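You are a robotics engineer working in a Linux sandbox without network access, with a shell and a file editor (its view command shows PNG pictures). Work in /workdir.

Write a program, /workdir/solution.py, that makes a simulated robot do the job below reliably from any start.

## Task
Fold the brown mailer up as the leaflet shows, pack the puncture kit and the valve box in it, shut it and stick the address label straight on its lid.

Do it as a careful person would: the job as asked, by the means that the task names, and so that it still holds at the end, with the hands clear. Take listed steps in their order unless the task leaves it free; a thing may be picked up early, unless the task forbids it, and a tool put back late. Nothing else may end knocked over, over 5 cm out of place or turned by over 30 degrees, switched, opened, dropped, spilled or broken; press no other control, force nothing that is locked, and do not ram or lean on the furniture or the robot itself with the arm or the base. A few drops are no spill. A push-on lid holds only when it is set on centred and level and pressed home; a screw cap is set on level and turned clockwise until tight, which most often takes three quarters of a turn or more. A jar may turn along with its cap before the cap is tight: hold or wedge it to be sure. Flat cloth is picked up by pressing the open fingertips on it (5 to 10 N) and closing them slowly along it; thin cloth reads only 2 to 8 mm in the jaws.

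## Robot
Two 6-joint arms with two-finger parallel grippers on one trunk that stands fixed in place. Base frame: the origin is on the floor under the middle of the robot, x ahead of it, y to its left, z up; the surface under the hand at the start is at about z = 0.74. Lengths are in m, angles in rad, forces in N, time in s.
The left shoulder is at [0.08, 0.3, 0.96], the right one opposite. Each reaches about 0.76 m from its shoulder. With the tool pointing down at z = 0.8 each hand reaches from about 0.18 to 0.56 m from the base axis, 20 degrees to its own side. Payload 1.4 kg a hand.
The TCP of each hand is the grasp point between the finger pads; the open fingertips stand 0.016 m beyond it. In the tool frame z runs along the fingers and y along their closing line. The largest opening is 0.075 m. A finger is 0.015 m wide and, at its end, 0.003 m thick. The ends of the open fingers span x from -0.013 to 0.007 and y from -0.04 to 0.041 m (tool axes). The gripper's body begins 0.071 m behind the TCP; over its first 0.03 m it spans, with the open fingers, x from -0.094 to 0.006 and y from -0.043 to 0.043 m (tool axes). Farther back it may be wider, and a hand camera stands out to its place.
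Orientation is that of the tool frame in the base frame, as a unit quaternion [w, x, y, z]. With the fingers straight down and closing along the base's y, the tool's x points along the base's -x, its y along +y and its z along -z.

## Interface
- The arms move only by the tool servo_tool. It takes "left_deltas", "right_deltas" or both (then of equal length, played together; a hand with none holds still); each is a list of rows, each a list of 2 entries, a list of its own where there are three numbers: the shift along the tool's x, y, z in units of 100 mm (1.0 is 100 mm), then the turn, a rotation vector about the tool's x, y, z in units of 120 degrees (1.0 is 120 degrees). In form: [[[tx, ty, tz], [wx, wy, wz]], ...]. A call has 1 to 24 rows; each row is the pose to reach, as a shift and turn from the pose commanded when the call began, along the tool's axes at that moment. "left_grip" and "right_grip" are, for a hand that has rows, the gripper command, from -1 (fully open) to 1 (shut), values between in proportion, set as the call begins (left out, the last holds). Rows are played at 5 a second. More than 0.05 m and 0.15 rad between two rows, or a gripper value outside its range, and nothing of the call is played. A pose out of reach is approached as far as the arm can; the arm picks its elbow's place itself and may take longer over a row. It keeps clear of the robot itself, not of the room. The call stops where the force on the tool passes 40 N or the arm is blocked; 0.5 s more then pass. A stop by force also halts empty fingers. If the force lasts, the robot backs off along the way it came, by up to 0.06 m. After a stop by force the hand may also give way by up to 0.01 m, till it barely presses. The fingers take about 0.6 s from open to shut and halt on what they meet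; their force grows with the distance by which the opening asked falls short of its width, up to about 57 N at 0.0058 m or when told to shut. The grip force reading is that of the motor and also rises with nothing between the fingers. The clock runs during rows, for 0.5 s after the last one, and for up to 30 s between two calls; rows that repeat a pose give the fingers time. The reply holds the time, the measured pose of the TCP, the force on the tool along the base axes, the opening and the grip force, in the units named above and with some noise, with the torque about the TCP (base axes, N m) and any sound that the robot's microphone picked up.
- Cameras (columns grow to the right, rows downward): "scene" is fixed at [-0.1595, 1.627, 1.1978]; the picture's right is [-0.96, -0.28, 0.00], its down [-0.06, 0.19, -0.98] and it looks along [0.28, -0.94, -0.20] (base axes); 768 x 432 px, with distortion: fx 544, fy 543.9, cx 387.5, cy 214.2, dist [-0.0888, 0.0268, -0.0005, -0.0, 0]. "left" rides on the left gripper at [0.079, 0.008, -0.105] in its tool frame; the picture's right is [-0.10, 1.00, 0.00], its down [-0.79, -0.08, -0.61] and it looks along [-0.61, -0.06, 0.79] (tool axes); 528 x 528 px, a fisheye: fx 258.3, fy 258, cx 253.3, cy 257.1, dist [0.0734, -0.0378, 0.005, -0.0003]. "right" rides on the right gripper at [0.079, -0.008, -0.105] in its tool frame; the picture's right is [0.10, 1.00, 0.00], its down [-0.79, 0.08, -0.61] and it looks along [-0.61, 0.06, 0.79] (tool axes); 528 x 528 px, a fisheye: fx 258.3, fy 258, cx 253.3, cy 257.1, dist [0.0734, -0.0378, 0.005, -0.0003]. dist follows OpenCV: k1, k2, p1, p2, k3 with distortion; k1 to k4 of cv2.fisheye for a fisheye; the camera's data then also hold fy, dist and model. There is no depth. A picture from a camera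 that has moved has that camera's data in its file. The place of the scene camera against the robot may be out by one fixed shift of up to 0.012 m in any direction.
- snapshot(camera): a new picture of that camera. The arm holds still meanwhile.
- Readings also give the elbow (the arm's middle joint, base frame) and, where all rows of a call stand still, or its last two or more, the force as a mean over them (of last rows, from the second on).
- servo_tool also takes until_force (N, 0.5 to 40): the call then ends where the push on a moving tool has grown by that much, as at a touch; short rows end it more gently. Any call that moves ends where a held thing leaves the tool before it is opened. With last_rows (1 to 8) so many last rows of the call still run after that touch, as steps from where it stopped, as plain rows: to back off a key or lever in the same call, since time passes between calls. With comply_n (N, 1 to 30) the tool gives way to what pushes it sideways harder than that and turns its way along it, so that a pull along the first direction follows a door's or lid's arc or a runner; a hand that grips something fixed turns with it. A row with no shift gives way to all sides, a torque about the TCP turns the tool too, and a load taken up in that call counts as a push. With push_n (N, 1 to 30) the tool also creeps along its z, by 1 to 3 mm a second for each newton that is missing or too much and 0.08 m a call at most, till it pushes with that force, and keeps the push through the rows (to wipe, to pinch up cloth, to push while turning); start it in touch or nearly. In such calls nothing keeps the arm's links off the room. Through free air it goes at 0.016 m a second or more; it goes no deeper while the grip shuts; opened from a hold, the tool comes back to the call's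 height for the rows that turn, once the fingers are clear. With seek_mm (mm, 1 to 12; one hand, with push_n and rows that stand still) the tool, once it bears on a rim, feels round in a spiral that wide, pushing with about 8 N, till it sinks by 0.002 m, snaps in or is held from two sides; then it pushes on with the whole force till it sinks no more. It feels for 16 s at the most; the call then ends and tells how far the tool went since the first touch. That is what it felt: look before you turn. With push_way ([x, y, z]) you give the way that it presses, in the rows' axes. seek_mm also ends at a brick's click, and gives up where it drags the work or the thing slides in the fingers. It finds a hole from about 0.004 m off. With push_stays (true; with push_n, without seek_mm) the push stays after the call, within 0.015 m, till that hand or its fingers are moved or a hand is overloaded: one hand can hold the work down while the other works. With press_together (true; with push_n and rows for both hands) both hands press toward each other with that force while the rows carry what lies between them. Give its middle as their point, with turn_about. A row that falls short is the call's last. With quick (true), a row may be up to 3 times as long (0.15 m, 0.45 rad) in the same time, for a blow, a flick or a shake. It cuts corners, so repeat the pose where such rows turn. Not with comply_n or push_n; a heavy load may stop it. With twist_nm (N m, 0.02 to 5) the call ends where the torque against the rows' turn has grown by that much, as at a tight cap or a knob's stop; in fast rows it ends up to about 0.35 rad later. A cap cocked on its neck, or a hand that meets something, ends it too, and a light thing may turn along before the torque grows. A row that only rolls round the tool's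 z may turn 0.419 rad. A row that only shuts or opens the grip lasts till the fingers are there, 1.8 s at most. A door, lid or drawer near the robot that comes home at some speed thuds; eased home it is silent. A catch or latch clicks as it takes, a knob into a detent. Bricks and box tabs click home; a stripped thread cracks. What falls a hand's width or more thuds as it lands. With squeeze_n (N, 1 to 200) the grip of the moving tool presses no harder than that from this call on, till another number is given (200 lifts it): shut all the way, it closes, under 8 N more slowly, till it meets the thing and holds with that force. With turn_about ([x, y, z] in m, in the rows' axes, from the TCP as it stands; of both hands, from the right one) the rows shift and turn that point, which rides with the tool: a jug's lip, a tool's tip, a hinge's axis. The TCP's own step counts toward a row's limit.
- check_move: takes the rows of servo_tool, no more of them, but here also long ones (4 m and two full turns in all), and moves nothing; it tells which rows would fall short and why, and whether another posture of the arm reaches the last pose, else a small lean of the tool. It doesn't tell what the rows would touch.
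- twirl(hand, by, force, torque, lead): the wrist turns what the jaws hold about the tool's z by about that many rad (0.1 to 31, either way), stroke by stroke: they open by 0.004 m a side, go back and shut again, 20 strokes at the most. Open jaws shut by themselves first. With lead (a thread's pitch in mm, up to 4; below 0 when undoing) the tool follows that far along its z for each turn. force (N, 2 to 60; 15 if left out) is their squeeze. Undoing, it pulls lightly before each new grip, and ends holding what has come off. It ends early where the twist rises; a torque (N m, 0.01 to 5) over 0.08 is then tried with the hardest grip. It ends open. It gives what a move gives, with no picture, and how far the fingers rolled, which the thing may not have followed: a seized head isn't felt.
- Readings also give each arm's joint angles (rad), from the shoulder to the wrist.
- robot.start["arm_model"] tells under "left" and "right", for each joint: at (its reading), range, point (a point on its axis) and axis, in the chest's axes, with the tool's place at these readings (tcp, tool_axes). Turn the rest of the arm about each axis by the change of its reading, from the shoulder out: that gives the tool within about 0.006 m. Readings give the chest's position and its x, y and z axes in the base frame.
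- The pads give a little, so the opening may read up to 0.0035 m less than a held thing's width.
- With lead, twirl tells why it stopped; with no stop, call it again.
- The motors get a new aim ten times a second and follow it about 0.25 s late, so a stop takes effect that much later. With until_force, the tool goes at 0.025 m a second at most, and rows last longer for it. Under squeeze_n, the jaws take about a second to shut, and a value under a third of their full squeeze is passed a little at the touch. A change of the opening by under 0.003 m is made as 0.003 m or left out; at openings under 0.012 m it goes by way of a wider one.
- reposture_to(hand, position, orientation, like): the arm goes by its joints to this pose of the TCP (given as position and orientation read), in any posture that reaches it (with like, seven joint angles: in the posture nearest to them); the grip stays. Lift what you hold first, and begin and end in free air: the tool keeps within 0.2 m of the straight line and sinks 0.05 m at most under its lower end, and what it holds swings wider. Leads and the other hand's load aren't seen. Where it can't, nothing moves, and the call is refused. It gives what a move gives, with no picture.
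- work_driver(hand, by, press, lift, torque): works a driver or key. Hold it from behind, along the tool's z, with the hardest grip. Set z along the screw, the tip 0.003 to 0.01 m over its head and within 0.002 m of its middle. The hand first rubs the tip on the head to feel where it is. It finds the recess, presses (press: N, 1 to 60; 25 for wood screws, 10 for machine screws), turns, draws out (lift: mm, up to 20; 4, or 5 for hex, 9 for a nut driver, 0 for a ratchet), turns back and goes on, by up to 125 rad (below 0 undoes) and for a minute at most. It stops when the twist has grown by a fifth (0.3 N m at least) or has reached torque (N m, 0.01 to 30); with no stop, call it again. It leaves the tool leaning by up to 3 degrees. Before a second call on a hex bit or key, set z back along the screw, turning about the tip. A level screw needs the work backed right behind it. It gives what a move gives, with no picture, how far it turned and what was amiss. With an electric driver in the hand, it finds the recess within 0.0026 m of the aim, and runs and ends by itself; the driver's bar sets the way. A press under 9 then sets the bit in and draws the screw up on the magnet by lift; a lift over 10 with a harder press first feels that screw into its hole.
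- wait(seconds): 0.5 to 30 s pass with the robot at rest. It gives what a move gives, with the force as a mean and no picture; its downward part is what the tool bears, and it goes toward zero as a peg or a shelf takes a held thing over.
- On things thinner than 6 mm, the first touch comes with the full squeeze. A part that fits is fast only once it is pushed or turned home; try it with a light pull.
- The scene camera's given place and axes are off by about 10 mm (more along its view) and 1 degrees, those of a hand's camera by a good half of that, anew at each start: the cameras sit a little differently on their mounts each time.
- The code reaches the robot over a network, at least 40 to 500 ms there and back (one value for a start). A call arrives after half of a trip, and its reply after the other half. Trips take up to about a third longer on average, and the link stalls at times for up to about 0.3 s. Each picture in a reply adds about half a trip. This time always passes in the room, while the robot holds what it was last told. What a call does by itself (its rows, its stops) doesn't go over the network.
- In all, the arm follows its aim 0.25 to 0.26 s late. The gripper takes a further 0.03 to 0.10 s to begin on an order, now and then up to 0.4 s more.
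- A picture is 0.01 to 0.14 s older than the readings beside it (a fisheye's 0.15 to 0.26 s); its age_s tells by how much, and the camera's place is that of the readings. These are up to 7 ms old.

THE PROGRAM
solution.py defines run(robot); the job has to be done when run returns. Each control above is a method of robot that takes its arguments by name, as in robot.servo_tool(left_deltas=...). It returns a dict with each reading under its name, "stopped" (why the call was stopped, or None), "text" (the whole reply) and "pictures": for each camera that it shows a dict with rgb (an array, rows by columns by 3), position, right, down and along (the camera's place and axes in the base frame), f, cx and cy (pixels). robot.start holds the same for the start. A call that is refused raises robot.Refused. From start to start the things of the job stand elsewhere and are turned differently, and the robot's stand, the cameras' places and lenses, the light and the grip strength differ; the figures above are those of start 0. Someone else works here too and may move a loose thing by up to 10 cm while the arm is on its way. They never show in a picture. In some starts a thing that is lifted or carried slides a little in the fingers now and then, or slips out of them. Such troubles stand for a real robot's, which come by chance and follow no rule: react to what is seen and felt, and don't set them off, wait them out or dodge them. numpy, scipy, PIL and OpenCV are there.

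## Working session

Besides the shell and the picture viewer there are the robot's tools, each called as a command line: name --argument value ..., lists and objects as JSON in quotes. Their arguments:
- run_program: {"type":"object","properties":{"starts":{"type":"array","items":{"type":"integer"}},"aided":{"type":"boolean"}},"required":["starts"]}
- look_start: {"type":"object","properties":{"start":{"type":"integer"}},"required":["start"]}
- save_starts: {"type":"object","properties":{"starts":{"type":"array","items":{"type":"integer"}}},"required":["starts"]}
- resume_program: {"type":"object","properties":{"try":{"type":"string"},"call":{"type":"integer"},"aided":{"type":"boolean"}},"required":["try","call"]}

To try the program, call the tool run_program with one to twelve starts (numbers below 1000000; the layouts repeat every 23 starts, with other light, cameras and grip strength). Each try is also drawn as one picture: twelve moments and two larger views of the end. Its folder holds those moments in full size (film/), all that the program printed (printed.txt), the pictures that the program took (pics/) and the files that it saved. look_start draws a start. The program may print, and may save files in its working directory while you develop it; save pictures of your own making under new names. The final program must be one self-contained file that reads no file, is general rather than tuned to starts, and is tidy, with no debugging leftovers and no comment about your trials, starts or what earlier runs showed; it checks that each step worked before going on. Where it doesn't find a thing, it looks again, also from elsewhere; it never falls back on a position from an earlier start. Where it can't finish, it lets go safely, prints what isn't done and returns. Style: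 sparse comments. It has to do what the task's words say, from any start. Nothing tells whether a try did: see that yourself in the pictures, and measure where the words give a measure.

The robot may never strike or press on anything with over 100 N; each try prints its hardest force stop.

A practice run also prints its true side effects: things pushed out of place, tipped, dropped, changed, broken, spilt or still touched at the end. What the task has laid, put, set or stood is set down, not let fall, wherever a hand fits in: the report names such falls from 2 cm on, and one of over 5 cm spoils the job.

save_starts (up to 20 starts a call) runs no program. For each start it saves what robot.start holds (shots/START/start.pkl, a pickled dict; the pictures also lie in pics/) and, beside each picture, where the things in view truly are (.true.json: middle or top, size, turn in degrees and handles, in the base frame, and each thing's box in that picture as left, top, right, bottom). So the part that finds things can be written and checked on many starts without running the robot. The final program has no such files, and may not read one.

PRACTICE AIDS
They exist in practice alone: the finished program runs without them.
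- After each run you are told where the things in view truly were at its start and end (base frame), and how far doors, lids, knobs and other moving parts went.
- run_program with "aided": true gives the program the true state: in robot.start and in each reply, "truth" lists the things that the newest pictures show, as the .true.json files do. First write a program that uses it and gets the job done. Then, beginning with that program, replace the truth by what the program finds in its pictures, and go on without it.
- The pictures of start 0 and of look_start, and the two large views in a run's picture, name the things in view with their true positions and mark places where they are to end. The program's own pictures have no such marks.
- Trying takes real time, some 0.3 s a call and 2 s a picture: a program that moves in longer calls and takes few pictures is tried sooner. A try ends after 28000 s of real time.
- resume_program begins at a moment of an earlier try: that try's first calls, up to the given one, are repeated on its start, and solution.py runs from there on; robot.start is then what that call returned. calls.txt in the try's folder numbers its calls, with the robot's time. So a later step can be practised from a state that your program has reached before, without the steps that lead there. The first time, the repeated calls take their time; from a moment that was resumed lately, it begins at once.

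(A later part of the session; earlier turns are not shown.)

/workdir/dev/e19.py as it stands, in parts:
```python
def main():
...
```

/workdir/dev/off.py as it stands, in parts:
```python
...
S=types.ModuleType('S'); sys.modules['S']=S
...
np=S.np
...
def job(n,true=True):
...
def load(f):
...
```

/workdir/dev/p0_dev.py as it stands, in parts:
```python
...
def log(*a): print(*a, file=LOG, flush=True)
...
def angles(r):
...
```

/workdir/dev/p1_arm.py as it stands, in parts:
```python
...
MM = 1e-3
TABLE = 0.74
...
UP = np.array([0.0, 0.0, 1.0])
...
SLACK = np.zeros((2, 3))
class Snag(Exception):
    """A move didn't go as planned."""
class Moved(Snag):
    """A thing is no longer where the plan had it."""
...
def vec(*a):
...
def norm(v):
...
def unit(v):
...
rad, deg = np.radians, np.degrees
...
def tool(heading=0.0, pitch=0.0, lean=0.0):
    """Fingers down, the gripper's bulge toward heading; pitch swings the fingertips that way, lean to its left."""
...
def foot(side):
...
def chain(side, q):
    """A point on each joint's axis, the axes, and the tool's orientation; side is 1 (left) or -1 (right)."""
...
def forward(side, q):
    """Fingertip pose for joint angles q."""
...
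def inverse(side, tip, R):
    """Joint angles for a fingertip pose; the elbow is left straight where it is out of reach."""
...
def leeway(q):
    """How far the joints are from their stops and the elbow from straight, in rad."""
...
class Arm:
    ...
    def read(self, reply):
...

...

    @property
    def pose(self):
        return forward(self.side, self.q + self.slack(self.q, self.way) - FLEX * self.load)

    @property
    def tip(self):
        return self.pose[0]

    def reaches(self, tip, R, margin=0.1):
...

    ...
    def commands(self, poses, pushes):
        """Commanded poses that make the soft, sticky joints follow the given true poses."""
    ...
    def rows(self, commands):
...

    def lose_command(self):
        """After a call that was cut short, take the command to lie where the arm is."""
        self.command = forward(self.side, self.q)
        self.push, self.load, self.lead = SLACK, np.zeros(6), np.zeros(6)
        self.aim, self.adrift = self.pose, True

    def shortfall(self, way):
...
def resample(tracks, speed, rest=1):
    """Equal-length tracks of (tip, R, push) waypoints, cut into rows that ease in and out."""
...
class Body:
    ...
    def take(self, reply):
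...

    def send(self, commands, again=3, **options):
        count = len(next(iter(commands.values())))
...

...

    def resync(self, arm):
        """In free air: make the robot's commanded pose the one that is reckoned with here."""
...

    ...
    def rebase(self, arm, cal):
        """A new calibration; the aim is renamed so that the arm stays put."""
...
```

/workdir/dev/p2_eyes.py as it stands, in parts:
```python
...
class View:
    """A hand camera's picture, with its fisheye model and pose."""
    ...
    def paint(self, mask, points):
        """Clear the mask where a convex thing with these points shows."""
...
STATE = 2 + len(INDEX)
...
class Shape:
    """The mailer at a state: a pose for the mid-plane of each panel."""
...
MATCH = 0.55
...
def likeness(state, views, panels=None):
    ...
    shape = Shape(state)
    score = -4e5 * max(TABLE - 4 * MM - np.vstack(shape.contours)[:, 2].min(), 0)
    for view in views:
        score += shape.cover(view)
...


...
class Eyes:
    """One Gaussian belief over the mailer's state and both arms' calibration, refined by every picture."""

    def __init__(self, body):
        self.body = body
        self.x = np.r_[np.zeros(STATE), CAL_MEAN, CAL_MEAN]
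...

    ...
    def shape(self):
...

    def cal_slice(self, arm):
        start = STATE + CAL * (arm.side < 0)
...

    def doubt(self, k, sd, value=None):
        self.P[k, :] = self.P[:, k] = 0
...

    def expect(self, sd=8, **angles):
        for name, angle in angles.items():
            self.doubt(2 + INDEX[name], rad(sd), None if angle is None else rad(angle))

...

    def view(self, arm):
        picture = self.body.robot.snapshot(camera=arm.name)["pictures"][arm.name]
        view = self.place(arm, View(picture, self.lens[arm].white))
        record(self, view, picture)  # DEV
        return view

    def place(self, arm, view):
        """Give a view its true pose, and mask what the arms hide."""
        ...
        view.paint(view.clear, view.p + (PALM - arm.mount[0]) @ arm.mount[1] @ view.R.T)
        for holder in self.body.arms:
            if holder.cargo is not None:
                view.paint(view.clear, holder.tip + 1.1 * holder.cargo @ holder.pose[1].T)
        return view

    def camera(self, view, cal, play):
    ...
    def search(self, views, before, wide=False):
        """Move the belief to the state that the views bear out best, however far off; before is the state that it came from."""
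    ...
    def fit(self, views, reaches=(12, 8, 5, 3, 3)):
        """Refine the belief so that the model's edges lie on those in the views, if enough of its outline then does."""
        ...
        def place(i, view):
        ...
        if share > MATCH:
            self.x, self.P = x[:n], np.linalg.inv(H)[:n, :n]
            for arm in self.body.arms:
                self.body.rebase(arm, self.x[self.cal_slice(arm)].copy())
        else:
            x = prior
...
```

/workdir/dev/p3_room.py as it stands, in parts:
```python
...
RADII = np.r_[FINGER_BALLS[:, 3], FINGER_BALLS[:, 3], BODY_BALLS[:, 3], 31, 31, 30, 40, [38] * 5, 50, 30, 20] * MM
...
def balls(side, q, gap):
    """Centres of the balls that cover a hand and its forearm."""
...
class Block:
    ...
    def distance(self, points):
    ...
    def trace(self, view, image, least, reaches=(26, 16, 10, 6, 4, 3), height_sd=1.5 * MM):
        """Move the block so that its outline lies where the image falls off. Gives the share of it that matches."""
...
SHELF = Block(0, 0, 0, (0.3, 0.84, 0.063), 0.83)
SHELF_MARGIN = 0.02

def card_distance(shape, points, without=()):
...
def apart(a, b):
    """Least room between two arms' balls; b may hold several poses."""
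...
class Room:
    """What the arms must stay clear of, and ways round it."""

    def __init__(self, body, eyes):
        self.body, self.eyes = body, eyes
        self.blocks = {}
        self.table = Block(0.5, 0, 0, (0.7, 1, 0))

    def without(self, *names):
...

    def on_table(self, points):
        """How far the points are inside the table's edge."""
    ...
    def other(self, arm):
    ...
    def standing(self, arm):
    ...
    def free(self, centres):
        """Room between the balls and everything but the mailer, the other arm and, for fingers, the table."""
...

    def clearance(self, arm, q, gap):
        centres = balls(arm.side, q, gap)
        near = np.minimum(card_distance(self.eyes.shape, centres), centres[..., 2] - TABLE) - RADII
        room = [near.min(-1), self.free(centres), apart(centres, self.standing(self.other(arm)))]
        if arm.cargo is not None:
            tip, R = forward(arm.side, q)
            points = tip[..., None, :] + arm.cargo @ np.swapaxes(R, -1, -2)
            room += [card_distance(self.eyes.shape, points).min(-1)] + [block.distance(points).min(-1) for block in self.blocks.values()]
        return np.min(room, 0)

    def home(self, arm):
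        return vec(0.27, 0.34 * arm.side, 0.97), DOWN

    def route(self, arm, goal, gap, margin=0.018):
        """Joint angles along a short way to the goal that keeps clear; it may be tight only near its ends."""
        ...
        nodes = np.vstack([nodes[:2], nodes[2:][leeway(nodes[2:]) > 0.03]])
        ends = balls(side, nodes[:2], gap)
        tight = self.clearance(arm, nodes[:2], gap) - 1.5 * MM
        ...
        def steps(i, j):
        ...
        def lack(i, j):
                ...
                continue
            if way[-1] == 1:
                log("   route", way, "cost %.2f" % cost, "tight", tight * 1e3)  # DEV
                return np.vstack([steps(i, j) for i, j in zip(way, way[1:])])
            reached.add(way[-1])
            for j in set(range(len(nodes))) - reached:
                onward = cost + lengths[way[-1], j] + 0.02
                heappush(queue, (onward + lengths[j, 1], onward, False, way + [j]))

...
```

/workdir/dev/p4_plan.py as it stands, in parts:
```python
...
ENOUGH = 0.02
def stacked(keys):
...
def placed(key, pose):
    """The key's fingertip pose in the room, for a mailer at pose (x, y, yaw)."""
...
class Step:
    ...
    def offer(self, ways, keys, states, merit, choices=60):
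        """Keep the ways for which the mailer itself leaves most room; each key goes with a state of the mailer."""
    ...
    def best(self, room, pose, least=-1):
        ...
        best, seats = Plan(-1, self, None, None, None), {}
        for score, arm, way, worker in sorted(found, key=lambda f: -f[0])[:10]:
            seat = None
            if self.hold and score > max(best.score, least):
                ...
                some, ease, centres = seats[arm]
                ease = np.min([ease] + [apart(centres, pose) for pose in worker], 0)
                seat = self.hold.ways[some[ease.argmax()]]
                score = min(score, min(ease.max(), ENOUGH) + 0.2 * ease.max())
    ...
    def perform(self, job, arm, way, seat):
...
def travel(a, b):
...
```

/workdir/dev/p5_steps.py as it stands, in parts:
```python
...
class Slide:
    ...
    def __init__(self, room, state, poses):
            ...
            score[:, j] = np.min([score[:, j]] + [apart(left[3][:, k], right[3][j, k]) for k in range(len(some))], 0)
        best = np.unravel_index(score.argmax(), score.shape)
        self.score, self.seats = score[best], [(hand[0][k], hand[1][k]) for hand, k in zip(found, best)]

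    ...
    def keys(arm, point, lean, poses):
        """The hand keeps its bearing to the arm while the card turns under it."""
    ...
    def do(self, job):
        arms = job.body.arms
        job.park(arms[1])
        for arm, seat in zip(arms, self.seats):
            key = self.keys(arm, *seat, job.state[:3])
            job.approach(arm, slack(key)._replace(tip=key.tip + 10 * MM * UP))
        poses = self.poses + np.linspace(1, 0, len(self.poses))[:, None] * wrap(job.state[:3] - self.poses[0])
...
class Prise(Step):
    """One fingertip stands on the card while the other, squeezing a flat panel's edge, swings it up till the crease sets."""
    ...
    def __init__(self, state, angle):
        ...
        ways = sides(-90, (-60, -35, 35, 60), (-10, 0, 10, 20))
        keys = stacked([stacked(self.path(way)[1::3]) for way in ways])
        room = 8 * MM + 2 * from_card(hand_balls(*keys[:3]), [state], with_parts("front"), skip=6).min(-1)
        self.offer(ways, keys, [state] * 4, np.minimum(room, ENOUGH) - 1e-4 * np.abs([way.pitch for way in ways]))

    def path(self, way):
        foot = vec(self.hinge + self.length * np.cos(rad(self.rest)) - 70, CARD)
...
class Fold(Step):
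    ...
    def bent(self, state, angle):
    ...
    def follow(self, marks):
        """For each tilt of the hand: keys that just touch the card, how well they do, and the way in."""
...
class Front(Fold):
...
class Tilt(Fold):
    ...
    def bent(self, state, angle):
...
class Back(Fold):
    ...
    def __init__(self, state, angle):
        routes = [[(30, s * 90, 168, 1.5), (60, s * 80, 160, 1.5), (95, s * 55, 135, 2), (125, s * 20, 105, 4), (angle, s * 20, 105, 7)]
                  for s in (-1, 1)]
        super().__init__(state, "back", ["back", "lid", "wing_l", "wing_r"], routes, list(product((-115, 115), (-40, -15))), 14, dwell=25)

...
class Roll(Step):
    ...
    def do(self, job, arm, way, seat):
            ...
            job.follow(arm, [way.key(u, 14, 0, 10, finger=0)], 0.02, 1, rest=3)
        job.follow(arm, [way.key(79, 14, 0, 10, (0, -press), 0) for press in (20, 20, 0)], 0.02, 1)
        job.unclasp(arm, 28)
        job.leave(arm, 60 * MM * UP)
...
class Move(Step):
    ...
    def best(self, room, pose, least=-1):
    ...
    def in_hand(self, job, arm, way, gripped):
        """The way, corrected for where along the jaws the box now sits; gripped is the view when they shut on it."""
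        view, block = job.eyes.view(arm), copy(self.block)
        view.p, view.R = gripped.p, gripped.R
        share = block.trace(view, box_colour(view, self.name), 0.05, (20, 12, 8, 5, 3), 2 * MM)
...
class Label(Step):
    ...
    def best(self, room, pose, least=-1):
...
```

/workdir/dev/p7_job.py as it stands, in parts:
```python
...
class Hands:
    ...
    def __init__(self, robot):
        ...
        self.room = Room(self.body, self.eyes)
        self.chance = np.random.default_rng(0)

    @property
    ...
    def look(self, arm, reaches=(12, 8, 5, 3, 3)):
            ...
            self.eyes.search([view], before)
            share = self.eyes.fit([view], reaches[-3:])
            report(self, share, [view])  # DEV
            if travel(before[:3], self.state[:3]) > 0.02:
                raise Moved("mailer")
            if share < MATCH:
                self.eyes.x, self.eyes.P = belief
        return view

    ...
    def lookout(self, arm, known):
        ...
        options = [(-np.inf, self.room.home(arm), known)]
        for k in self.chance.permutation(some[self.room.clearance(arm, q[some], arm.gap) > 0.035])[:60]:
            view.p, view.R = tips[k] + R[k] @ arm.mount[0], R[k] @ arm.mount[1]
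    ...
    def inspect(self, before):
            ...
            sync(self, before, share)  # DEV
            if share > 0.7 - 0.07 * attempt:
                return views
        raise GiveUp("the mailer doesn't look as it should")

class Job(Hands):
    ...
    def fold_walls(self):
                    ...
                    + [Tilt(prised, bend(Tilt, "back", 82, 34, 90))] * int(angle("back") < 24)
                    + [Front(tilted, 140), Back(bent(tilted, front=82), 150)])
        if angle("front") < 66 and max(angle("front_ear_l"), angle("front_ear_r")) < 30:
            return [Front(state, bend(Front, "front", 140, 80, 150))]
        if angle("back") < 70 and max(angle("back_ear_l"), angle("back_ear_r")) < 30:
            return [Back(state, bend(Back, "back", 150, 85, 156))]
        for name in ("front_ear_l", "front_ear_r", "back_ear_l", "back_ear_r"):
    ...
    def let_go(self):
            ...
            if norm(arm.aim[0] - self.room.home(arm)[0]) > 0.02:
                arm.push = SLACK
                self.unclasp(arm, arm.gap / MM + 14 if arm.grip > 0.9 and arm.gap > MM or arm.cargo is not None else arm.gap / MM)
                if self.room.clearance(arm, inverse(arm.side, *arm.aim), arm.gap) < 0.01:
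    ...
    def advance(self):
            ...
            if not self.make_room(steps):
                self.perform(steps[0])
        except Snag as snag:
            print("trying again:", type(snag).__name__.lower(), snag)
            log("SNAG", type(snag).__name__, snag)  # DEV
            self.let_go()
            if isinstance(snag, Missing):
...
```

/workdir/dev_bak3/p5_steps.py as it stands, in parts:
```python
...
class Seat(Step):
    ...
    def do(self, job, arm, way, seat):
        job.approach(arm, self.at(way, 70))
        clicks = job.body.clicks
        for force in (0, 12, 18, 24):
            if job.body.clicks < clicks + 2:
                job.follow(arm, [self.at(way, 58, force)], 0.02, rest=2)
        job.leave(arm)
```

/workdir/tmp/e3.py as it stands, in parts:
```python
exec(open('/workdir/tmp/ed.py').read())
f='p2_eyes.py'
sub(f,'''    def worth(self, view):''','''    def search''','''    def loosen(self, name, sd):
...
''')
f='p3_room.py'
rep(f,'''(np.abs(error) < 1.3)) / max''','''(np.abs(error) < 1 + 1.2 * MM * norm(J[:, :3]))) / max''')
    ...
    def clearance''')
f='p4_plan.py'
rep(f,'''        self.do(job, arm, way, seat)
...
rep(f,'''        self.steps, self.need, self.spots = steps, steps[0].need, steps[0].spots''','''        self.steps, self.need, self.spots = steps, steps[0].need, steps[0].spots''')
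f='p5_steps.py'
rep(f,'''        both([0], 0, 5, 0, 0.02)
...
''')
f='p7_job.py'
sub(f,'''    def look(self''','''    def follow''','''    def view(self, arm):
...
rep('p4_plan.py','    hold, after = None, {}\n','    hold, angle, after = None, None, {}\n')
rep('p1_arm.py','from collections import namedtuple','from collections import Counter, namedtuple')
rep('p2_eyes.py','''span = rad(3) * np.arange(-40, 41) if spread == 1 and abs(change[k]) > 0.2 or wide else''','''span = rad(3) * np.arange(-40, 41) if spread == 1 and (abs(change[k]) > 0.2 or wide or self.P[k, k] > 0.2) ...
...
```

```bash
cd /workdir/runs; tail -22 062_start0/log.txt | cut -c1-220 | sed 's/  */ /g'; grep "PLAN\|SNAG" 062_start0/log.txt | tail -5; tail -12 062_start0/calls.txt | cut -c1-200
```

```text
 route [0, 1] cost 0.32 tight [119.3 70.7]
506 l [-58.3 60.3 126.7] e [-0.8 1.1 -2.4] F [ 1. -3. -0.] g 0.0/43 
507 snap left 
508 snap scene 
 SEEN 0.98 [ 346.5 96.8 -105.7] {} off [ 3.5 -0.2] 0.3 {'inner_l': (3, 0)} clicks 0
 box puncture kit 0.4513461307347983
 box valve box 1.5111354323310588
MARK m26 508
PLAN Prise front 26.2 left [-1, -60, 0] seat 
 route [0, 1] cost 0.48 tight [ 74.6 119.3]
509 r [441.2 44. 228.8] e [-0. -0.7 -1.2] F [-1. -0. 2.] g 0.0/44 
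 route [0, 1] cost 0.30 tight [103.9 6.5]
510 l [-38.6 -34.7 66.7] e [21.4 48.9 49.7] F [0. 3. 0.] g 74.9/0 w[ 13.2 -16.5 -55.9] 
511 l [-60.1 -84.9 16.5] e [-0.1 -1.3 -0.6] F [-1. 2. -1.] g 74.9/0 
512 snap left 
 fit 0.97 [98] off [ 4.1 -0.2] 0.2 {'inner_l': (3, 0)}
513 l [-60.5 -83.5 16.3] e [-0.5 0.1 -0.8] F [ 0. -3. 1.] g 74.9/0 
514 l [-58.5 -85.8 0.8] e [ 1.5 -2.2 -0.6] F [-2. 1. 30.] g 74.6/0 
 !! None ["left hand out of reach, approached as far as the arm can: row 20 (row 20: the arm would meet the robot's body; short by 0.004 m and 0.017 rad)"]
SNAG Snag out of reach
515 l [-62.7 -95.1 -3.5] e [0. 0. 0.] F [-2. 0. 29.] g 74.6/0 
 !! None ["left hand out of reach, approached as far as the arm can: row 1 (row 1: the arm would meet the robot's body; short by 0.004 m and 0.017 rad)"]
SNAG Snag out of reach
PLAN Slide 24.6 [ 346.    96.9 -105.8] [375. 160. -45.] 30 30
SNAG Snag out of reach
PLAN Prise front 26.2 left [-1, -60, 0] seat 
SNAG Snag out of reach
504 1537.2 s servo_tool
505 1537.4 s snapshot
506 1541.8 s servo_tool
507 1542.0 s snapshot
508 1542.7 s snapshot
509 1553.7 s servo_tool
510 1557.2 s servo_tool
511 1560.5 s servo_tool
512 1560.7 s snapshot
513 1562.0 s servo_tool
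514 1566.7 s servo_tool
515 1567.6 s servo_tool
```

```bash
cd /workdir/dev; cat off.py | head -50; cat > /workdir/tmp/t2.py <<'E'
exec(open('/workdir/dev/off.py').read())
R=pickle.load(open('/workdir/runs/062_start0/rec.pkl','rb'))
for r in R:
    if r[0] in(513,514):
        q=r[2]; c=S.balls(1,q,0.075); d=S.SHELF.distance(c)-S.RADII; k=np.argsort(d)[:4]
        print(r[0],np.round(q,2),np.round(r[3],2)); np.set_printoptions(precision=3)
        for i in k: print(i,c[i],S.RADII[i],d[i])
        print(S.chain(1,q)[0], S.forward(1,q))
E
python3 /workdir/tmp/t2.py
```

```text
# offline helpers: load solution as module with a fake robot
import pickle,sys,os,json,glob,time,types
os.chdir('/workdir/tmp')
S=types.ModuleType('S'); sys.modules['S']=S
exec(compile(open('/workdir/solution.py').read(),'solution.py','exec'),S.__dict__)
np=S.np
S.log=print
def truth(n):
    T={}
    for f in glob.glob(f'/workdir/shots/{n}/**/*.true.json',recursive=True):
        d=json.load(open(f))
        for t in (d if isinstance(d,list) else d['things']): T[t['name']]=t
    return T
def job(n,true=True):
    r=types.SimpleNamespace(start=pickle.load(open(f'/workdir/shots/{n}/start.pkl','rb')))
    J=S.Job(r); T=truth(n)
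    if true:
        t=T['address label']; T['label feeder']=dict(centre=np.array(t['centre'])+S.rz(np.radians(t['yaw']))@[0,0.026,0],yaw=t['yaw'])
        t=T['brown mailer']; J.eyes.moved(0.003,1,(t['centre'][0],t['centre'][1],np.radians(t['yaw'])))
        for name,key,size in (("feeder","label feeder",(0.125,0.125,0.08)),("kit","puncture kit",(0.095,0.05,0.016)),("valves","valve box",(0.085,0.045,0.016))):
            if key in T: J.room.blocks[name]=S.Block(*T[key]['centre'][:2],np.radians(T[key]['yaw']),size)
    return J,T
def why(J,arm,keys,st):
    q=S.inverse(arm.side,*S.placed(keys,st)); c=S.balls(arm.side,q,keys.gap)
    out={'lee':round(float(S.leeway(q).min()),2)}
    for n,d in [('shelf',S.SHELF.distance(c)-0.012),('table',np.where(np.arange(c.shape[-2])>=S.FINGERS,c[...,2]-S.TABLE,1))]+[(n,b.distance(c)) for n,b in J.room.blocks.items()]:
        d=d-S.RADII; i=np.unravel_index(d.argmin(),d.shape); 
        if d.min()<0.03: out[n]=(round(d.min()*1e3),tuple(map(int,i)))
    return out
def ckpt(run,name):
    import io
    class U(pickle.Unpickler):
        def find_class(s,m,n): return getattr(S,n) if hasattr(S,n) and not m.startswith('numpy') else super().find_class(m,n)
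    c,J,T,l=U(open(glob.glob(f'/workdir/runs/{run:03d}_*/{name}.pkl')[0],'rb')).load()
    S.J,S.B,S.E=J,J.body,J.eyes; S.TRUTH.update(T)
    return J
def load(f):
    class U(pickle.Unpickler):
        def find_class(s,m,n): return getattr(S,n) if hasattr(S,n) and not m.startswith('numpy') else super().find_class(m,n)
    return U(open(f,'rb')).load()
def wake(v):
    v.rgb=v.rgb.astype(np.float32)
    if not hasattr(v,'clear'): v.clear=np.ones((528,528),np.uint8); v.blot(v.arms[0],v.arms[1]+0.0005)
    return v
def survey(n):
    views,J,T=load(glob.glob(f'/workdir/runs/*_start{n}/survey.pkl')[-1])
    S.J,S.B,S.E=J,J.body,J.eyes; S.TRUTH.clear(); S.TRUTH.update(T)
    return [wake(v) for v in views],J,T
513 [0.3 0.3 2.5 0.4 1.6 1.6] [0.3 0.3 2.5 0.4 1.6 1.6]
8 [0.23  0.199 0.826] 0.013000000000000001 0.06665506218163217
9 [0.237 0.222 0.825] 0.013000000000000001 0.07373266779804949
5 [0.232 0.196 0.804] 0.01 0.0760400965270824
41 [0.249 0.093 0.89 ] 0.022 0.0769768271024934
[[0.06  0.3   0.96 ]
 [0.079 0.294 0.96 ]
 [0.147 0.27  1.214]
 [0.288 0.223 1.01 ]
 [0.289 0.223 0.936]
 [0.289 0.223 0.936]] (array([0.276, 0.177, 0.754]), array([[-0.295, -0.956,  0.004],
       [-0.956,  0.294, -0.017],
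       [ 0.015, -0.009, -1.   ]]))
514 [0.33 0.44 2.57 0.37 1.64 1.6 ] [0.33 0.34 2.5  0.32 1.56 1.6 ]
8 [0.173 0.229 0.794] 0.013000000000000001 0.029562564498596376
41 [0.203 0.113 0.835] 0.022 0.030679694783800414
9 [0.18  0.251 0.796] 0.013000000000000001 0.03258614581672331
37 [0.201 0.221 0.818] 0.016 0.03629791309929329
[[0.06  0.3   0.96 ]
 [0.079 0.294 0.96 ]
 [0.185 0.258 1.199]
 [0.271 0.228 0.964]
 [0.254 0.234 0.892]
 [0.254 0.234 0.892]] (array([0.203, 0.219, 0.712]), array([[-0.31 , -0.928, -0.207],
       [-0.948,  0.284,  0.146],
       [-0.077,  0.241, -0.967]]))
```

```bash
cd /workdir/dev; mkdir -p ../dev_bak7 && cp *.py build.sh ../dev_bak7/; cat /workdir/tmp/ed.py; cat > build.sh <<'E'
#!/bin/bash
# build.sh main.py [run start mark]
cd /workdir/dev
cat p1_arm.py p0_dev.py p[2-9]_*.py x_common.py $1 > ../solution.py
if [ -n "$2" ]; then f=$(ls ../runs/$(printf %03d $2)_start$3/$4.pkl); echo "RESUME = '$(base64 -w0 $f)'" >> ../solution.py; echo $f; grep -h "MARK $4 " $(dirname $f)/log.txt; fi
python3 -c "import ast;ast.parse(open('../solution.py').read())"
E
cat > /workdir/tmp/e1.py <<'E'
exec(open('/workdir/tmp/ed.py').read())
rep('p1_arm.py','''    def lose_command(self):
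        """After a call that was cut short, take the command to lie where the arm is."""
        self.command = forward(self.side, self.q)
        self.push, self.load, self.lead = SLACK, np.zeros(6), np.zeros(6)
        self.aim, self.adrift = self.pose, True
''','''    def relax(self):
        """Aim at where the hand is."""
        self.push, self.load, self.lead = SLACK, np.zeros(6), np.zeros(6)
        self.aim = self.pose

    def lose_command(self):
        """After a call that was cut short, the command lies about where the arm is."""
        self.command, self.adrift = forward(self.side, self.q), True
''')
sub('p1_arm.py','    def send(self','    def resync(self','''    def send(self, commands, again=3, strict=True, **options):
        count = len(next(iter(commands.values())))
        for part in np.array_split(np.arange(count), -(-count // 24)):
            call = dict(options)
            for arm, poses in commands.items():
                call[arm.name + "_deltas"] = arm.rows([poses[k] for k in part])
                call[arm.name + "_grip"] = arm.grip
                arm.command = poses[part[-1]]
            self.take(self.robot.servo_tool(**call))
            trace(self, list(commands))  # DEV
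            stopped = self.reply["stopped"]
            row = re.search(r"row (\\d+).*left the tool", stopped or "")
            if row and again and all(arm.cargo is None for arm in self.arms):
                return self.send(self.rejoin(commands, part[min(int(row[1]), len(part)) - 1]), again - 1, strict, **options)
            if stopped:
                for arm in self.arms:
                    arm.lose_command()
                    arm.relax()
                raise Snag(stopped)
            short = re.findall(r"short by ([\\d.]+) m and ([\\d.]+) rad", self.reply["text"])
            if strict and any(float(shift) > 0.015 or float(turn) > 0.12 for shift, turn in short):
                self.send(self.bridge({arm: forward(arm.side, arm.q) for arm in commands}), strict=False)
                for arm in commands:
                    arm.relax()
                raise Snag("out of reach")

    def bridge(self, goals):
        """Rows that lead each arm's command to its goal."""
        tracks = resample([[(*arm.command, SLACK), (*goal, SLACK)] for arm, goal in goals.items()], 0.06, 0)
        return {arm: [row[:2] for row in rows] for arm, rows in zip(goals, tracks)}

    def rejoin(self, commands, row):
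        """A stop has reset both arms' commands: the rows that lead back to them and go on from the given one."""
        rest = {arm: commands[arm][row:] if arm in commands else [arm.command] for arm in self.arms}
        for arm in self.arms:
            arm.lose_command()
        back, count = self.bridge({arm: rows[0] for arm, rows in rest.items()}), max(map(len, rest.values()))
        return {arm: back[arm] + (rest[arm] * count)[:count] for arm in self.arms}

''')
# routes
rep('p3_room.py','''    """What the arms must stay clear of, and ways round it."""

    def __init__(self, body, eyes):
        self.body, self.eyes = body, eyes
''','''    """What the arms must stay clear of, and ways round it."""
    # By how much chance may sway the choice among plans, so that one that has failed isn't made again.
    whim, chance = 0, np.random.default_rng(0)

    def __init__(self, body, eyes):
        self.body, self.eyes = body, eyes
''')
rep('p3_room.py','''    def on_table(self, points):''','''    def swayed(self, scores):
        return scores - self.whim * self.chance.random(np.shape(scores))

    def on_table(self, points):''')
sub('p3_room.py','    def clearance(self, arm','    def home(self','''    def clearance(self, arm, q, gap):
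        centres, shapes = balls(arm.side, q, gap), self.eyes.shapes
        near = np.min([centres[..., 2] - TABLE] + [card_distance(shape, centres) for shape in shapes], 0) - RADII
        room = [near.min(-1), self.free(centres), apart(centres, self.standing(self.other(arm)))]
        if arm.cargo is not None:
            tip, R = forward(arm.side, q)
            points = tip[..., None, :] + arm.cargo @ np.swapaxes(R, -1, -2)
            room += [card_distance(shapes[0], points).min(-1)] + [block.distance(points).min(-1) for block in self.blocks.values()]
        return np.min(room, 0)

''')
sub('p3_room.py','    def route(self','        ends = balls(','''    def route(self, arm, goal, gap, margin=0.018, detours=0):
        """Joint angles along a short way to the goal that keeps clear; it may be tight only near its ends."""
        side, poses = arm.side, [arm.aim, goal, self.home(arm)]
        for (tip, R), length in product(poses[:2], (0.03, 0.07, 0.13, 0.22)):
            back = unit((foot(side) - tip) * vec(1, 1, 0))
            for way in (UP, -R[:, 2], unit(UP + back), unit(UP - self.eyes.shape.R[0][:, 1]), unit(vec(0, side, 0.4))):
                poses.append((tip + length * way, R))
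            poses.append((tip + length * UP + 0.3 * length * back, tool(deg(np.arctan2(-back[1], -back[0])), 25)))
        nodes = np.array([inverse(side, *pose) for pose in poses])
        if detours:
            more = nodes[self.chance.integers(2, size=400)] + self.chance.normal(size=(400, 6)) * self.chance.uniform(0.05, 0.45, (400, 1))
            nodes = np.vstack([nodes, more[self.clearance(arm, more, gap) > margin][:detours]])
        nodes = np.vstack([nodes[:2], nodes[2:][leeway(nodes[2:]) > 0.03]])
''')
sub('p3_room.py','''            if way[-1] == 1:''','''            reached.add''','''            if way[-1] == 1:
                log("   route", way, "cost %.2f" % cost, "tight", tight * 1e3, "DETOUR" * bool(detours))  # DEV
                legs = list(zip(way, way[1:]))
                if not detours and max(lack(*leg) for leg in legs) > 0.008:
                    return self.route(arm, goal, gap, margin, 40)
                return np.vstack([steps(*leg) for leg in legs])
''')
rep('p3_room.py','SHELF_MARGIN = 0.02','SHELF_MARGIN = 0.022')
rep('p2_eyes.py','''    """One Gaussian belief over the mailer's state and both arms' calibration, refined by every picture."""
''','''    """One Gaussian belief over the mailer's state and both arms' calibration, refined by every picture."""
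    # The state before creases were bent, till their new angles have been seen.
    former = None
''')
rep('p2_eyes.py','''    def cal_slice(self''','''    @property
    def shapes(self):
        """The shapes that the mailer may have, the likeliest first."""
        if self.former is None:
            return [self.shape]
        return [Shape(np.r_[self.x[:3], creases]) for creases in np.linspace(self.x[3:STATE], self.former[3:], 3)]

    def cal_slice(self''')
rep('p2_eyes.py','''        for name, angle in angles.items():
            self.doubt(''','''        if self.former is None:
            self.former = self.x[:STATE].copy()
        for name, angle in angles.items():
            self.doubt(''')
rep('p2_eyes.py','''    score = -4e5 * max(TABLE - 4 * MM - np.vstack(shape.contours)[:, 2].min(), 0)
''','''    score = -4e5 * (max(TABLE - 4 * MM - np.vstack(shape.contours)[:, 2].min(), 0) + max(norm(state[:2] - (0.42, 0.05)) - 0.4, 0))
''')
rep('p4_plan.py','''        for score, arm, way, worker in sorted(found, key=lambda f: -f[0])[:10]:
''','''        for score, arm, way, worker in sorted([(room.swayed(f[0]), *f[1:]) for f in found], key=lambda f: -f[0])[:10]:
''')
rep('p4_plan.py','''                ease = np.min([ease] + [apart(centres, pose) for pose in worker], 0)
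''','''                ease = room.swayed(np.min([ease] + [apart(centres, pose) for pose in worker], 0))
''')
rep('p5_steps.py','''        best = np.unravel_index(score.argmax(), score.shape)
''','''        best = np.unravel_index(room.swayed(score).argmax(), score.shape)
''')
rep('p5_steps.py','''        job.park(arms[1])
        for arm, seat in zip(arms, self.seats):
            key = self.keys(arm, *seat, job.state[:3])
''','''        # The hand that reaches farther across goes first.
        order = sorted(zip(arms, self.seats), key=lambda pair: pair[0].side * placed(self.keys(pair[0], *pair[1], job.state[:3]), job.state)[0][1])
        job.park(order[1][0])
        for arm, seat in order:
            key = self.keys(arm, *seat, job.state[:3])
''')
rep('p5_steps.py','''stacked(self.path(way)[1::3]) for way in ways''','''stacked(self.path(way)[3::2] + self.path(way)[-1:]) for way in ways''')
rep('p5_steps.py','''self.offer(ways, keys, [state] * 4, np.minimum(room, ENOUGH) - 1e-4 * np.abs([way.pitch for way in ways]))

    def path''','''self.offer(ways, keys, [state] * 5, np.minimum(room, ENOUGH) - 1e-4 * np.abs([way.pitch for way in ways]))

    def path''')
rep('p5_steps.py','''(95, s * 55, 135, 2), (125, s * 20, 105, 4), (angle, s * 20, 105, 7)]''','''(95, s * 45, 158, 1.7), (125, s * 15, 140, 2.5), (angle, s * 5, 105, 7)]''')
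rep('p5_steps.py','''list(product((-115, 115), (-40, -15))), 14, dwell=25)''','''list(product((-115, 115), (-40, -15))), 17, dwell=25)''')
rep('p5_steps.py','''        job.follow(arm, [way.key(79, 14, 0, 10, (0, -press), 0) for press in (20, 20, 0)], 0.02, 1)
''','''        clicks = job.body.clicks
        for force in (10, 13):
            if job.body.clicks == clicks:
                job.unclasp(arm, 14)
                job.follow(arm, [way.key(79, 26, 0, 14, finger=0)], 0.02)
                job.squeeze(arm, force)
                job.follow(arm, [way.key(79, 20, 0, 10, (0, -1.4 * force), 0)], 0.02, 1)  # DEV
                job.follow(arm, [way.key(79, 18, 0, 10, (0, -2.2 * force), 0)], 0.02, 1)
                job.follow(arm, [way.key(79, 18, 0, 10, finger=0)], 0.02, 1)
''')
rep('p5_steps.py','''        view, block = job.eyes.view(arm), copy(self.block)
''','''        view, block = job.eyes.view(arm, cargo=True), copy(self.block)
''')
rep('p2_eyes.py','''    def view(self, arm):
        picture = self.body.robot.snapshot(camera=arm.name)["pictures"][arm.name]
        view = self.place(arm, View(picture, self.lens[arm].white))
''','''    def view(self, arm, cargo=False):
        """A new picture; what the hands carry is masked out unless that is to be seen."""
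        picture = self.body.robot.snapshot(camera=arm.name)["pictures"][arm.name]
        view = self.place(arm, View(picture, self.lens[arm].white))
        for holder in self.body.arms:
            if holder.cargo is not None and not cargo:
                view.paint(view.clear, holder.tip + 1.1 * holder.cargo @ holder.pose[1].T)
''')
rep('p2_eyes.py','''        for holder in self.body.arms:
            if holder.cargo is not None:
                view.paint(view.clear, holder.tip + 1.1 * holder.cargo @ holder.pose[1].T)
        return view
''','''        return view
''')
sub('p7_job.py','''            share = self.eyes.fit([view], reaches[-3:])''','''        return view''','''            share = self.eyes.fit([view], reaches[-3:])
            report(self, share, [view])  # DEV
            if share < MATCH + 0.15 or view.expected < 40:
                self.eyes.restore(*belief)
            elif travel(before[:3], self.state[:3]) > 0.02:
                raise Moved("mailer")
''')
rep('p2_eyes.py','''            self.x, self.P = x[:n], np.linalg.inv(H)[:n, :n]
            for arm in self.body.arms:
                self.body.rebase(arm, self.x[self.cal_slice(arm)].copy())
''','''            self.adopt(x[:n], np.linalg.inv(H)[:n, :n])
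''')
rep('p7_job.py','self.eyes.restore(*belief)','self.eyes.adopt(*belief)')
rep('p2_eyes.py','''    def doubt(self, k''','''    def adopt(self, x, P):
        self.x, self.P = x, P
        for arm in self.body.arms:
            self.body.rebase(arm, x[self.cal_slice(arm)].copy())

    def doubt(self, k''')
rep('p7_job.py','''        self.chance = np.random.default_rng(0)
''','')
rep('p7_job.py','''self.chance.permutation(some[self.room.clearance(arm, q[some], arm.gap) > 0.035])''','''self.room.chance.permutation(some[self.room.clearance(arm, q[some], arm.gap) > 0.05])''')
rep('p7_job.py','''            if share > 0.7 - 0.07 * attempt:
                return views
''','''            if share > 0.7 - 0.07 * attempt and sum(view.expected for view in views) > 50:
                self.eyes.former = None
                return views
''')
rep('p7_job.py','''                arm.push = SLACK
''','')
rep('p7_job.py','''                self.perform(steps[0])
        except Snag as snag:
''','''                self.perform(steps[0])
            self.room.whim = 0
        except Snag as snag:
            self.room.whim += 4 * MM * (not isinstance(snag, Moved))
''')
E
python3 /workdir/tmp/e1.py && grep -n "MARK m17" ../runs/062_start5/log.txt && ./build.sh e19.py 62 5 m17
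```

```text
import os; os.chdir('/workdir/dev')
def sub(f,a,b,new):
    s=open(f).read(); assert s.count(a)==1,(f,a,s.count(a)); i=s.index(a); j=s.index(b,i) if b else len(s)
    open(f,'w').write(s[:i]+new+s[j:])
def rep(f,a,b,n=1):
    s=open(f).read(); assert s.count(a)==n,(f,a,s.count(a)); open(f,'w').write(s.replace(a,b))
802:MARK m17 415
../runs/062_start5/m17.pkl
MARK m17 415
```

```bash
cd /workdir/dev; cat > e19.py <<'E'
def main():
    if not RESUME: J.survey(); J.calibrate(); mark("cal"); J.n = 0
    try:
        for _ in range(STOP):
            J.n = getattr(J, "n", 0) + 1
            if J.n > 70 or not J.advance(): break
            mark("m%d" % J.n)
        J.let_go(); print("done", J.n)
    except Exception as e:
        import traceback; log(traceback.format_exc()); print("FAILED", repr(e))


RESUME = None
E
sed -i 's|^python3 -c|echo "STOP = ${STOP:-99}" >> ../solution.py\npython3 -c|' build.sh; STOP=4 ./build.sh e19.py 62 5 m17
```

```text
../runs/062_start5/m17.pkl
MARK m17 415
```

resume_program --try "062_start5" --call 415 --aided true

```text
start 5: the program ran to its end; ended at 1572 s after 228 calls; force stops 1, the hardest at 42 N; side effects: none; picture: runs/063_start5/film.png
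truly, at the start (base frame, m): brown mailer middle [0.301, 0.09, 0.741], turned -167.0 degrees; puncture kit middle [0.268, 0.28, 0.748], turned 99.0 degrees; brown mailer inside top [0.302, 0.086, 0.743], turned -167.0 degrees; valve box middle [0.468, 0.365, 0.748], turned 43.0 degrees; address label middle [0.409, -0.286, 0.815], turned -63.0 degrees; brown mailer right back ear middle [0.217, -0.02, 0.741], turned to 0.0 degrees (shut 90.0, open 0.0); brown mailer front wall middle [0.281, 0.177, 0.741], turned to 0.0 degrees (shut 90.0, open 0.0); brown mailer back wall middle [0.321, 0.003, 0.741], turned to -0.0 degrees (shut 90.0, open 0.0); brown mailer left front ear middle [0.386, 0.2, 0.741], turned to -0.0 degrees (shut 90.0, open 0.0); brown mailer right lid wing middle [0.252, -0.104, 0.741], turned to 0.0 degrees (shut 90.0, open 0.0); brown mailer lid middle [0.341, -0.082, 0.741], turned to -0.0 degrees (shut 90.0, open 0.0); brown mailer right outer wall middle [0.193, 0.065, 0.741], turned to 0.0 degrees (shut 90.0, open 0.0); brown mailer left outer wall middle [0.409, 0.116, 0.741], turned to 0.0 degrees (shut 90.0, open 0.0); brown mailer right wall top middle [0.163, 0.058, 0.741], turned to -0.0 degrees (shut 90.0, open 0.0); brown mailer left wall top middle [0.439, 0.123, 0.741], turned to 0.0 degrees (shut 90.0, open 0.0); brown mailer right inner wall middle [0.133, 0.051, 0.741], turned to -0.0 degrees (shut 90.0, open 0.0)
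truly, at the end (base frame, m): brown mailer middle [0.397, 0.081, 0.741], turned -98.0 degrees; puncture kit middle [0.387, 0.496, 0.748], turned -152.0 degrees; brown mailer inside top [0.401, 0.08, 0.743], turned -98.0 degrees; valve box middle [0.481, 0.417, 0.748], turned 14.0 degrees; address label middle [0.409, -0.286, 0.815], turned -63.0 degrees; label feeder middle [0.432, -0.274, 0.777], turned -63.0 degrees; brown mailer left front ear middle [0.369, 0.167, 0.772], turned to 88.0 degrees (shut 90.0, open 0.0); brown mailer left inner wall middle [0.422, 0.251, 0.743], turned to -0.0 degrees (shut 90.0, open 0.0); brown mailer left lid wing middle [0.487, 0.161, 0.857], turned to 0.1 degrees (shut 90.0, open 0.0); brown mailer left wall top middle [0.417, 0.221, 0.742], turned to 0.1 degrees (shut 90.0, open 0.0); brown mailer left outer wall middle [0.413, 0.191, 0.742], turned to 0.6 degrees (shut 90.0, open 0.0); brown mailer left back ear middle [0.446, 0.156, 0.771], turned to 87.9 degrees (shut 90.0, open 0.0); brown mailer front wall middle [0.331, 0.091, 0.768], turned to 79.6 degrees (shut 90.0, open 0.0); brown mailer tuck flap middle [0.485, 0.068, 0.938], turned to 0.0 degrees (shut 90.0, open 0.0); brown mailer lid middle [0.473, 0.07, 0.855], turned to -0.6 degrees (shut 90.0, open 0.0); brown mailer right wall top middle [0.38, -0.036, 0.788], turned to 28.7 degrees (shut 90.0, open 0.0)
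truly, parts that move: brown mailer right back ear turns from 90 (shut) to 0 (open) degrees: 0 at the start, -17.5 to 151.3 on the way, 88.1 at the end; brown mailer front wall turns from 90 (shut) to 0 (open) degrees: 0 at the start, 0 to 135.2 on the way, 79.6 at the end; brown mailer back wall turns from 90 (shut) to 0 (open) degrees: -0 at the start, -0 to 143.9 on the way, 82.4 at the end; brown mailer left front ear turns from 90 (shut) to 0 (open) degrees: -0 at the start, -1.9 to 151.1 on the way, 88 at the end; brown mailer right lid wing turns from 90 (shut) to 0 (open) degrees: 0 at the start, -1.3 to 0.8 on the way, -1.2 at the end; brown mailer lid turns from 90 (shut) to 0 (open) degrees: -0 at the start, -0.9 to 2.3 on the way, -0.6 at the end; brown mailer right outer wall turns from 90 (shut) to 0 (open) degrees: 0 at the start, 0 to 91.1 on the way, 51.9 at the end; brown mailer left outer wall turns from 90 (shut) to 0 (open) degrees: 0 at the start, 0 to 1.3 on the way, 0.6 at the end
trying again: snag stopped in row 6 (right hand): the force on the tool passed its limit at 42 N (the readings are from after the stop); the commanded pose is now the measured one
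done 21
```

```bash
cd /workdir/dev; grep -A32 "inner_r=[1-3][0-9] top_r=[3-5]\|top_r=3[0-9] inner_r" ../runs/063_start5/log.txt | grep -v "route\|snap [a-z]* $" | cut -c1-170 | sed 's/  */ /g' | head -30; grep "PLAN\|SEEN\|SNAG" ../runs/063_start5/log.txt | cut -c1-250
```

```text
439 r [67.4 12.5 79.2] e [-8.9 2.3 7.8] F [2. 0. 3.] g 68.8/0 w[ 0.8 2.1 -0. ] mailer=(401, 89, 741, -107, 0) inner_r=14 top_r=33 back_ear_r=91
440 r [61.6 11.7 64.8] e [-6.8 1.5 2.4] F [0. 1. 2.] g 65.9/1 w[0.4 1.8 0.3] top_r=60 inner_r=13 back_ear_r=94
441 r [60.9 11.4 47.3] e [-2.8 1.2 1. ] F [1. 1. 3.] g 58.0/1 top_r=76 inner_r=32 outer_r=87 back_ear_r=91 front_ear_r=89 back=82
442 r [70.9 11.1 27.3] e [ 3.6 0.9 -1. ] F [ 1. -0. 3.] g 47.2/1 outer_r=88 inner_r=76 top_r=73 back_ear_r=89
443 r [75.8 11.3 20.2] e [ 4.8 1.1 -1.7] F [ 1. -1. 2.] g 35.3/0 mailer=(401, 89, 742, -107, 0) outer_r=89 inner_r=92 top_r=74 front_ear_r=90 back=83
444 r [75.9 10.4 18.4] e [ 1.4 0.3 -0.1] F [ 1. -1. 1.] g 26.5/0 mailer=(400, 89, 742, -108, 0) inner_r=97 back_ear_r=90
445 r [69.3 11.7 18.3] e [-5.7 1.5 4.3] F [-0. 1. 2.] g 26.5/1 mailer=(400, 89, 741, -108, 0) inner_r=87 outer_r=88 top_r=72 back_ear_r=89 front_ear_r=89
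446 r [76. 12.2 17.9] e [1. 2. 3.9] F [ 3. -1. 3.] g 8.8/16 mailer=(401, 89, 741, -107, 0) inner_r=111 outer_r=90 top_r=69 back_ear_r=90 front_ear_r=90
447 r [76.9 13. 18.3] e [-0.1 2.9 1.3] F [-3. 1. -0.] g 8.8/16 mailer=(401, 89, 742, -107, 0)
448 r [77.2 13. 18.3] e [0.2 2.8 1.3] F [-4. 0. 0.] g 8.6/30 
449 r [77.2 12.9 18.3] e [-1.8 2.7 1.3] F [-4. 1. -1.] g 8.6/29 inner_r=112 top_r=68
450 r [75.1 13.3 18.4] e [-3.9 3.1 1.4] F [-3. 1. -2.] g 13.9/0 inner_r=107 top_r=67
451 r [74.9 12. 26.7] e [-4.1 1.8 -2.3] F [-1. -0. -2.] g 13.9/2 mailer=(401, 89, 742, -107, 1) top_r=65 front=90
452 r [76.7 11.5 27.1] e [-2.3 1.3 -1.9] F [-1. -0. 0.] g 9.2/7 mailer=(400, 88, 743, -108, 1) inner_r=112 top_r=68
453 r [74.7 13.7 20.9] e [-4.3 3.5 -2.1] F [-2. 0. 12.] g 9.4/9 w[1. 1. 0.2] mailer=(400, 88, 741, -108, 0) inner_r=111 top_r=69
454 r [73.6 14.2 12.4] e [-5.4 4. -8.6] F [-1. 0. 19.] g 9.2/8 w[1.2 1.1 0. ] inner_r=110 front=89 top_r=70
455 r [77.9 10.7 7.1] e [ -1.1 0.5 -13.9] F [-0. 0. -3.] g 9.2/8 mailer=(400, 88, 742, -108, 0)
456 r [78.2 10.7 7.6] e [ -0.8 0.5 -13.4] F [-2. 1. -2.] g 14.2/1 inner_r=109 top_r=69
457 r [75.9 11.3 25.4] e [-3.1 1.1 -3.6] F [-1. 0. -2.] g 14.4/1 mailer=(400, 88, 743, -108, 2) inner_r=108 top_r=64 front=91
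458 r [77.8 11. 25.4] e [-1.2 0.8 -3.6] F [-0. 0. -3.] g 9.2/9 inner_r=114 top_r=66
459 r [74.6 13.9 16.4] e [-4.4 3.7 -6.6] F [-3. 1. 14.] g 9.4/10 w[1.1 1.3 0.2] mailer=(400, 87, 741, -108, 0) inner_r=110 top_r=70 front=90
460 r [74.3 14.6 12.6] e [-4.7 4.4 -8.4] F [-3. 1. 26.] g 9.2/9 w[1.4 1.3 0.1] front=89
461 r [78.4 10.9 6.9] e [ -0.6 0.7 -14.1] F [-1. 0. -3.] g 9.2/9 mailer=(400, 87, 742, -108, 0) inner_r=111 top_r=69
462 r [78.8 10.7 7.8] e [ -0.2 0.5 -13.2] F [-1. -0. -2.] g 28.3/0 outer_r=89 inner_r=104 back_ear_r=89 top_r=66
463 r [78.1 10.6 80.2] e [-0.9 0.4 -0.8] F [ 0. 0. -1.] g 28.3/0 inner_r=67 top_r=41 back_ear_r=88 outer_r=52 front_ear_r=87 lid=0
464 r [446.5 4.8 230.8] e [-0.7 1.1 0.8] F [-2. 2. 1.] g 28.3/0 
465 l [-24.2 -63.2 28.1] e [ 0.8 -1.3 0.2] F [-1. -0. 2.] g 2.5/22 mailer=(400, 87, 741, -108, 0)
466 l [-25.7 -63.5 27.1] e [-0.7 -1.7 -0.8] F [ 0. -0. 1.] g 39.6/0 front=80
467 l [-26. -60.7 73.2] e [-1. 1.8 0.3] F [-2. -0. -1.] g 39.6/0 
468 l [-40.4 -71.3 155.9] e [ 25.8 -61.4 -67. ] F [-1. 1. -2.] g 39.6/0 w[ 17.3 -16.8 -92. ] 
PLAN Roll inner_r 13.8 right [1, 5, 30] seat [(-25, -88), 1, -45]
  SEEN 0.84 [ 400.1   89.4 -107.3] {'front': 78, 'lid': -4, 'outer_r': 51, 'top_r': 107, 'inner_r': 97} off [0.1 2.4] 0.7 {'lid': (-4, 0), 'tuck': (-3, 0), 'top_r': (107, 41), 'inner_r': (97, 67), 'wing_l': (-4, 0)} clicks 0
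PLAN Roll inner_r 23.3 right [1, -15, 20] seat [(-25, -88), 1, -30]
  SEEN 0.93 [ 399.7   97.9 -106.3] {'outer_r': 43, 'top_r': 4, 'inner_r': 94, 'back_ear_l': 89} off [-0.3  2.9] 0.7 {'back': (86, 81), 'lid': (-6, 0), 'tuck': (-3, 0), 'wing_r': (-3, 1), 'inner_l': (3, 0), 'wing_l': (-4, 0)} clicks 0
PLAN Roll inner_r 22.5 right [1, -5, 20] seat [(-25, -88), 1, -30]
SNAG Snag stopped in row 6 (right hand): the force on the tool passed its limit at 42 N (the readings are from after the stop); the commanded pose is now the measured one
  SEEN 0.84 [394.   83.9 -97.8] {'back': 84, 'front_ear_r': 90, 'outer_r': 13, 'top_r': -21, 'inner_r': 90, 'back_ear_l': 87} off [-2.   3.9] 1.2 {'lid': (-4, -1), 'tuck': (-3, 0), 'inner_r': (90, 21), 'top_l': (-3, 0), 'wing_l': (-3, 0)} clicks 0
PLAN Roll inner_r 22.3 right [1, -5, 20] seat [(0, -88), 1, -45]
  SEEN 0.81 [394.2  85.1 -97.9] {'tuck': 0, 'outer_r': 52, 'top_r': 16, 'inner_r': 83, 'back_ear_l': 90} off [-2.8  4.1] 0.1 {'top_r': (16, 29), 'inner_r': (83, 72)} clicks 0
```

```bash
cd /workdir/dev; grep "MARK m[4-9] \|PLAN" ../runs/062_start5/log.txt | head -14 | cut -c1-60; cat > /workdir/tmp/e2.py <<'E'
exec(open('/workdir/tmp/ed.py').read())
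sub('p5_steps.py','''        clicks = job.body.clicks
''','''        job.unclasp(arm, 28)''','')
rep('p5_steps.py','''(125, s * 15, 140, 2.5), (angle, s * 5, 105, 7)]''','''(125, s * 15, 140, 2.5), (145, s * 5, 107, 6), (angle, s * 5, 105, 8)]''')
rep('p5_steps.py','''list(product((-115, 115), (-40, -15))), 17''','''list(product((-125, -112, 112, 125), (-30, -12))), 17''')
rep('p7_job.py','[Front(tilted, 140), Back(bent(tilted, front=82), 150)]','[Front(tilted, 152), Back(bent(tilted, front=88), 162)]')
rep('p7_job.py','''        if angle("front") < 66 and''','''        if angle("front") < 70 and''')
rep('p7_job.py','bend(Front, "front", 140, 80, 150)','bend(Front, "front", 152, 86, 160)')
rep('p7_job.py','''        if angle("back") < 70 and''','''        if angle("back") < 86 - 3 * self.tries[Back, "back"] + 3 and''')
rep('p7_job.py','bend(Back, "back", 150, 85, 156)','bend(Back, "back", 162, 91, 168)')
E
python3 /workdir/tmp/e2.py; sed -i 's/86 - 3 \* self.tries\[Back, "back"\] + 3/89 - 3 * self.tries[Back, "back"]/' p7_job.py; ./build.sh e19.py; cat > /workdir/tmp/t3.py <<'E'
exec(open('/workdir/dev/off.py').read())
J=load('/workdir/runs/062_start5/m6.pkl')[1]; room=J.room.without(*S.BOXES,'feeder')
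st=S.bent(J.state,front=88,back=33)
for a in (150,162):
    B=S.Back(st,a); F=S.Front(S.bent(st,front=10),a-10)
    print(a,[(round(B.best(room,np.array(p)*(1,1,S.rad(1))).score*1e3),round(F.best(room,np.array(p)*(1,1,S.rad(1))).score*1e3)) for p in S.Prise.spots])
E
python3 /workdir/tmp/t3.py
```

```text
PLAN aside puncture kit 65 (np.float64(26.456955161287453), 
PLAN aside puncture kit 65 (np.float64(26.784682043613987), 
PLAN Slide 28.2 [ 300.    91.6 -166.9] [ 360.   145.  -142.5
PLAN Prise front 25.7 left [-1, -35, 0] seat 
MARK m4 99
PLAN Tilt back 24.1 left 180/-20/-30 180/-20/-30 180/-20/-30
MARK m5 127
PLAN Flatten rock 28.1 left [50. 17. 48.] (90, 0, 0) seat 
MARK m6 139
PLAN Front front 24.5 left -150/-20/-45 -150/-20/-45 -150/-2
MARK m7 169
PLAN Back back 21.1 right 120/-20/45 120/-20/45 120/-20/45 1
MARK m8 198
PLAN Ear front_ear_l 24.8 left 150/20/-45 150/20/-45 150/0/-
150 [(15, 25), (12, 25), (15, 25), (15, 25), (15, 25), (15, 7), (15, 8), (15, 25)]
162 [(18, 25), (12, 25), (18, 25), (18, 25), (18, 25), (18, 7), (18, 8), (18, 25)]
```

```bash
cd /workdir/dev; STOP=22 ./build.sh e19.py 62 5 m6
```

```text
../runs/062_start5/m6.pkl
MARK m6 139
```

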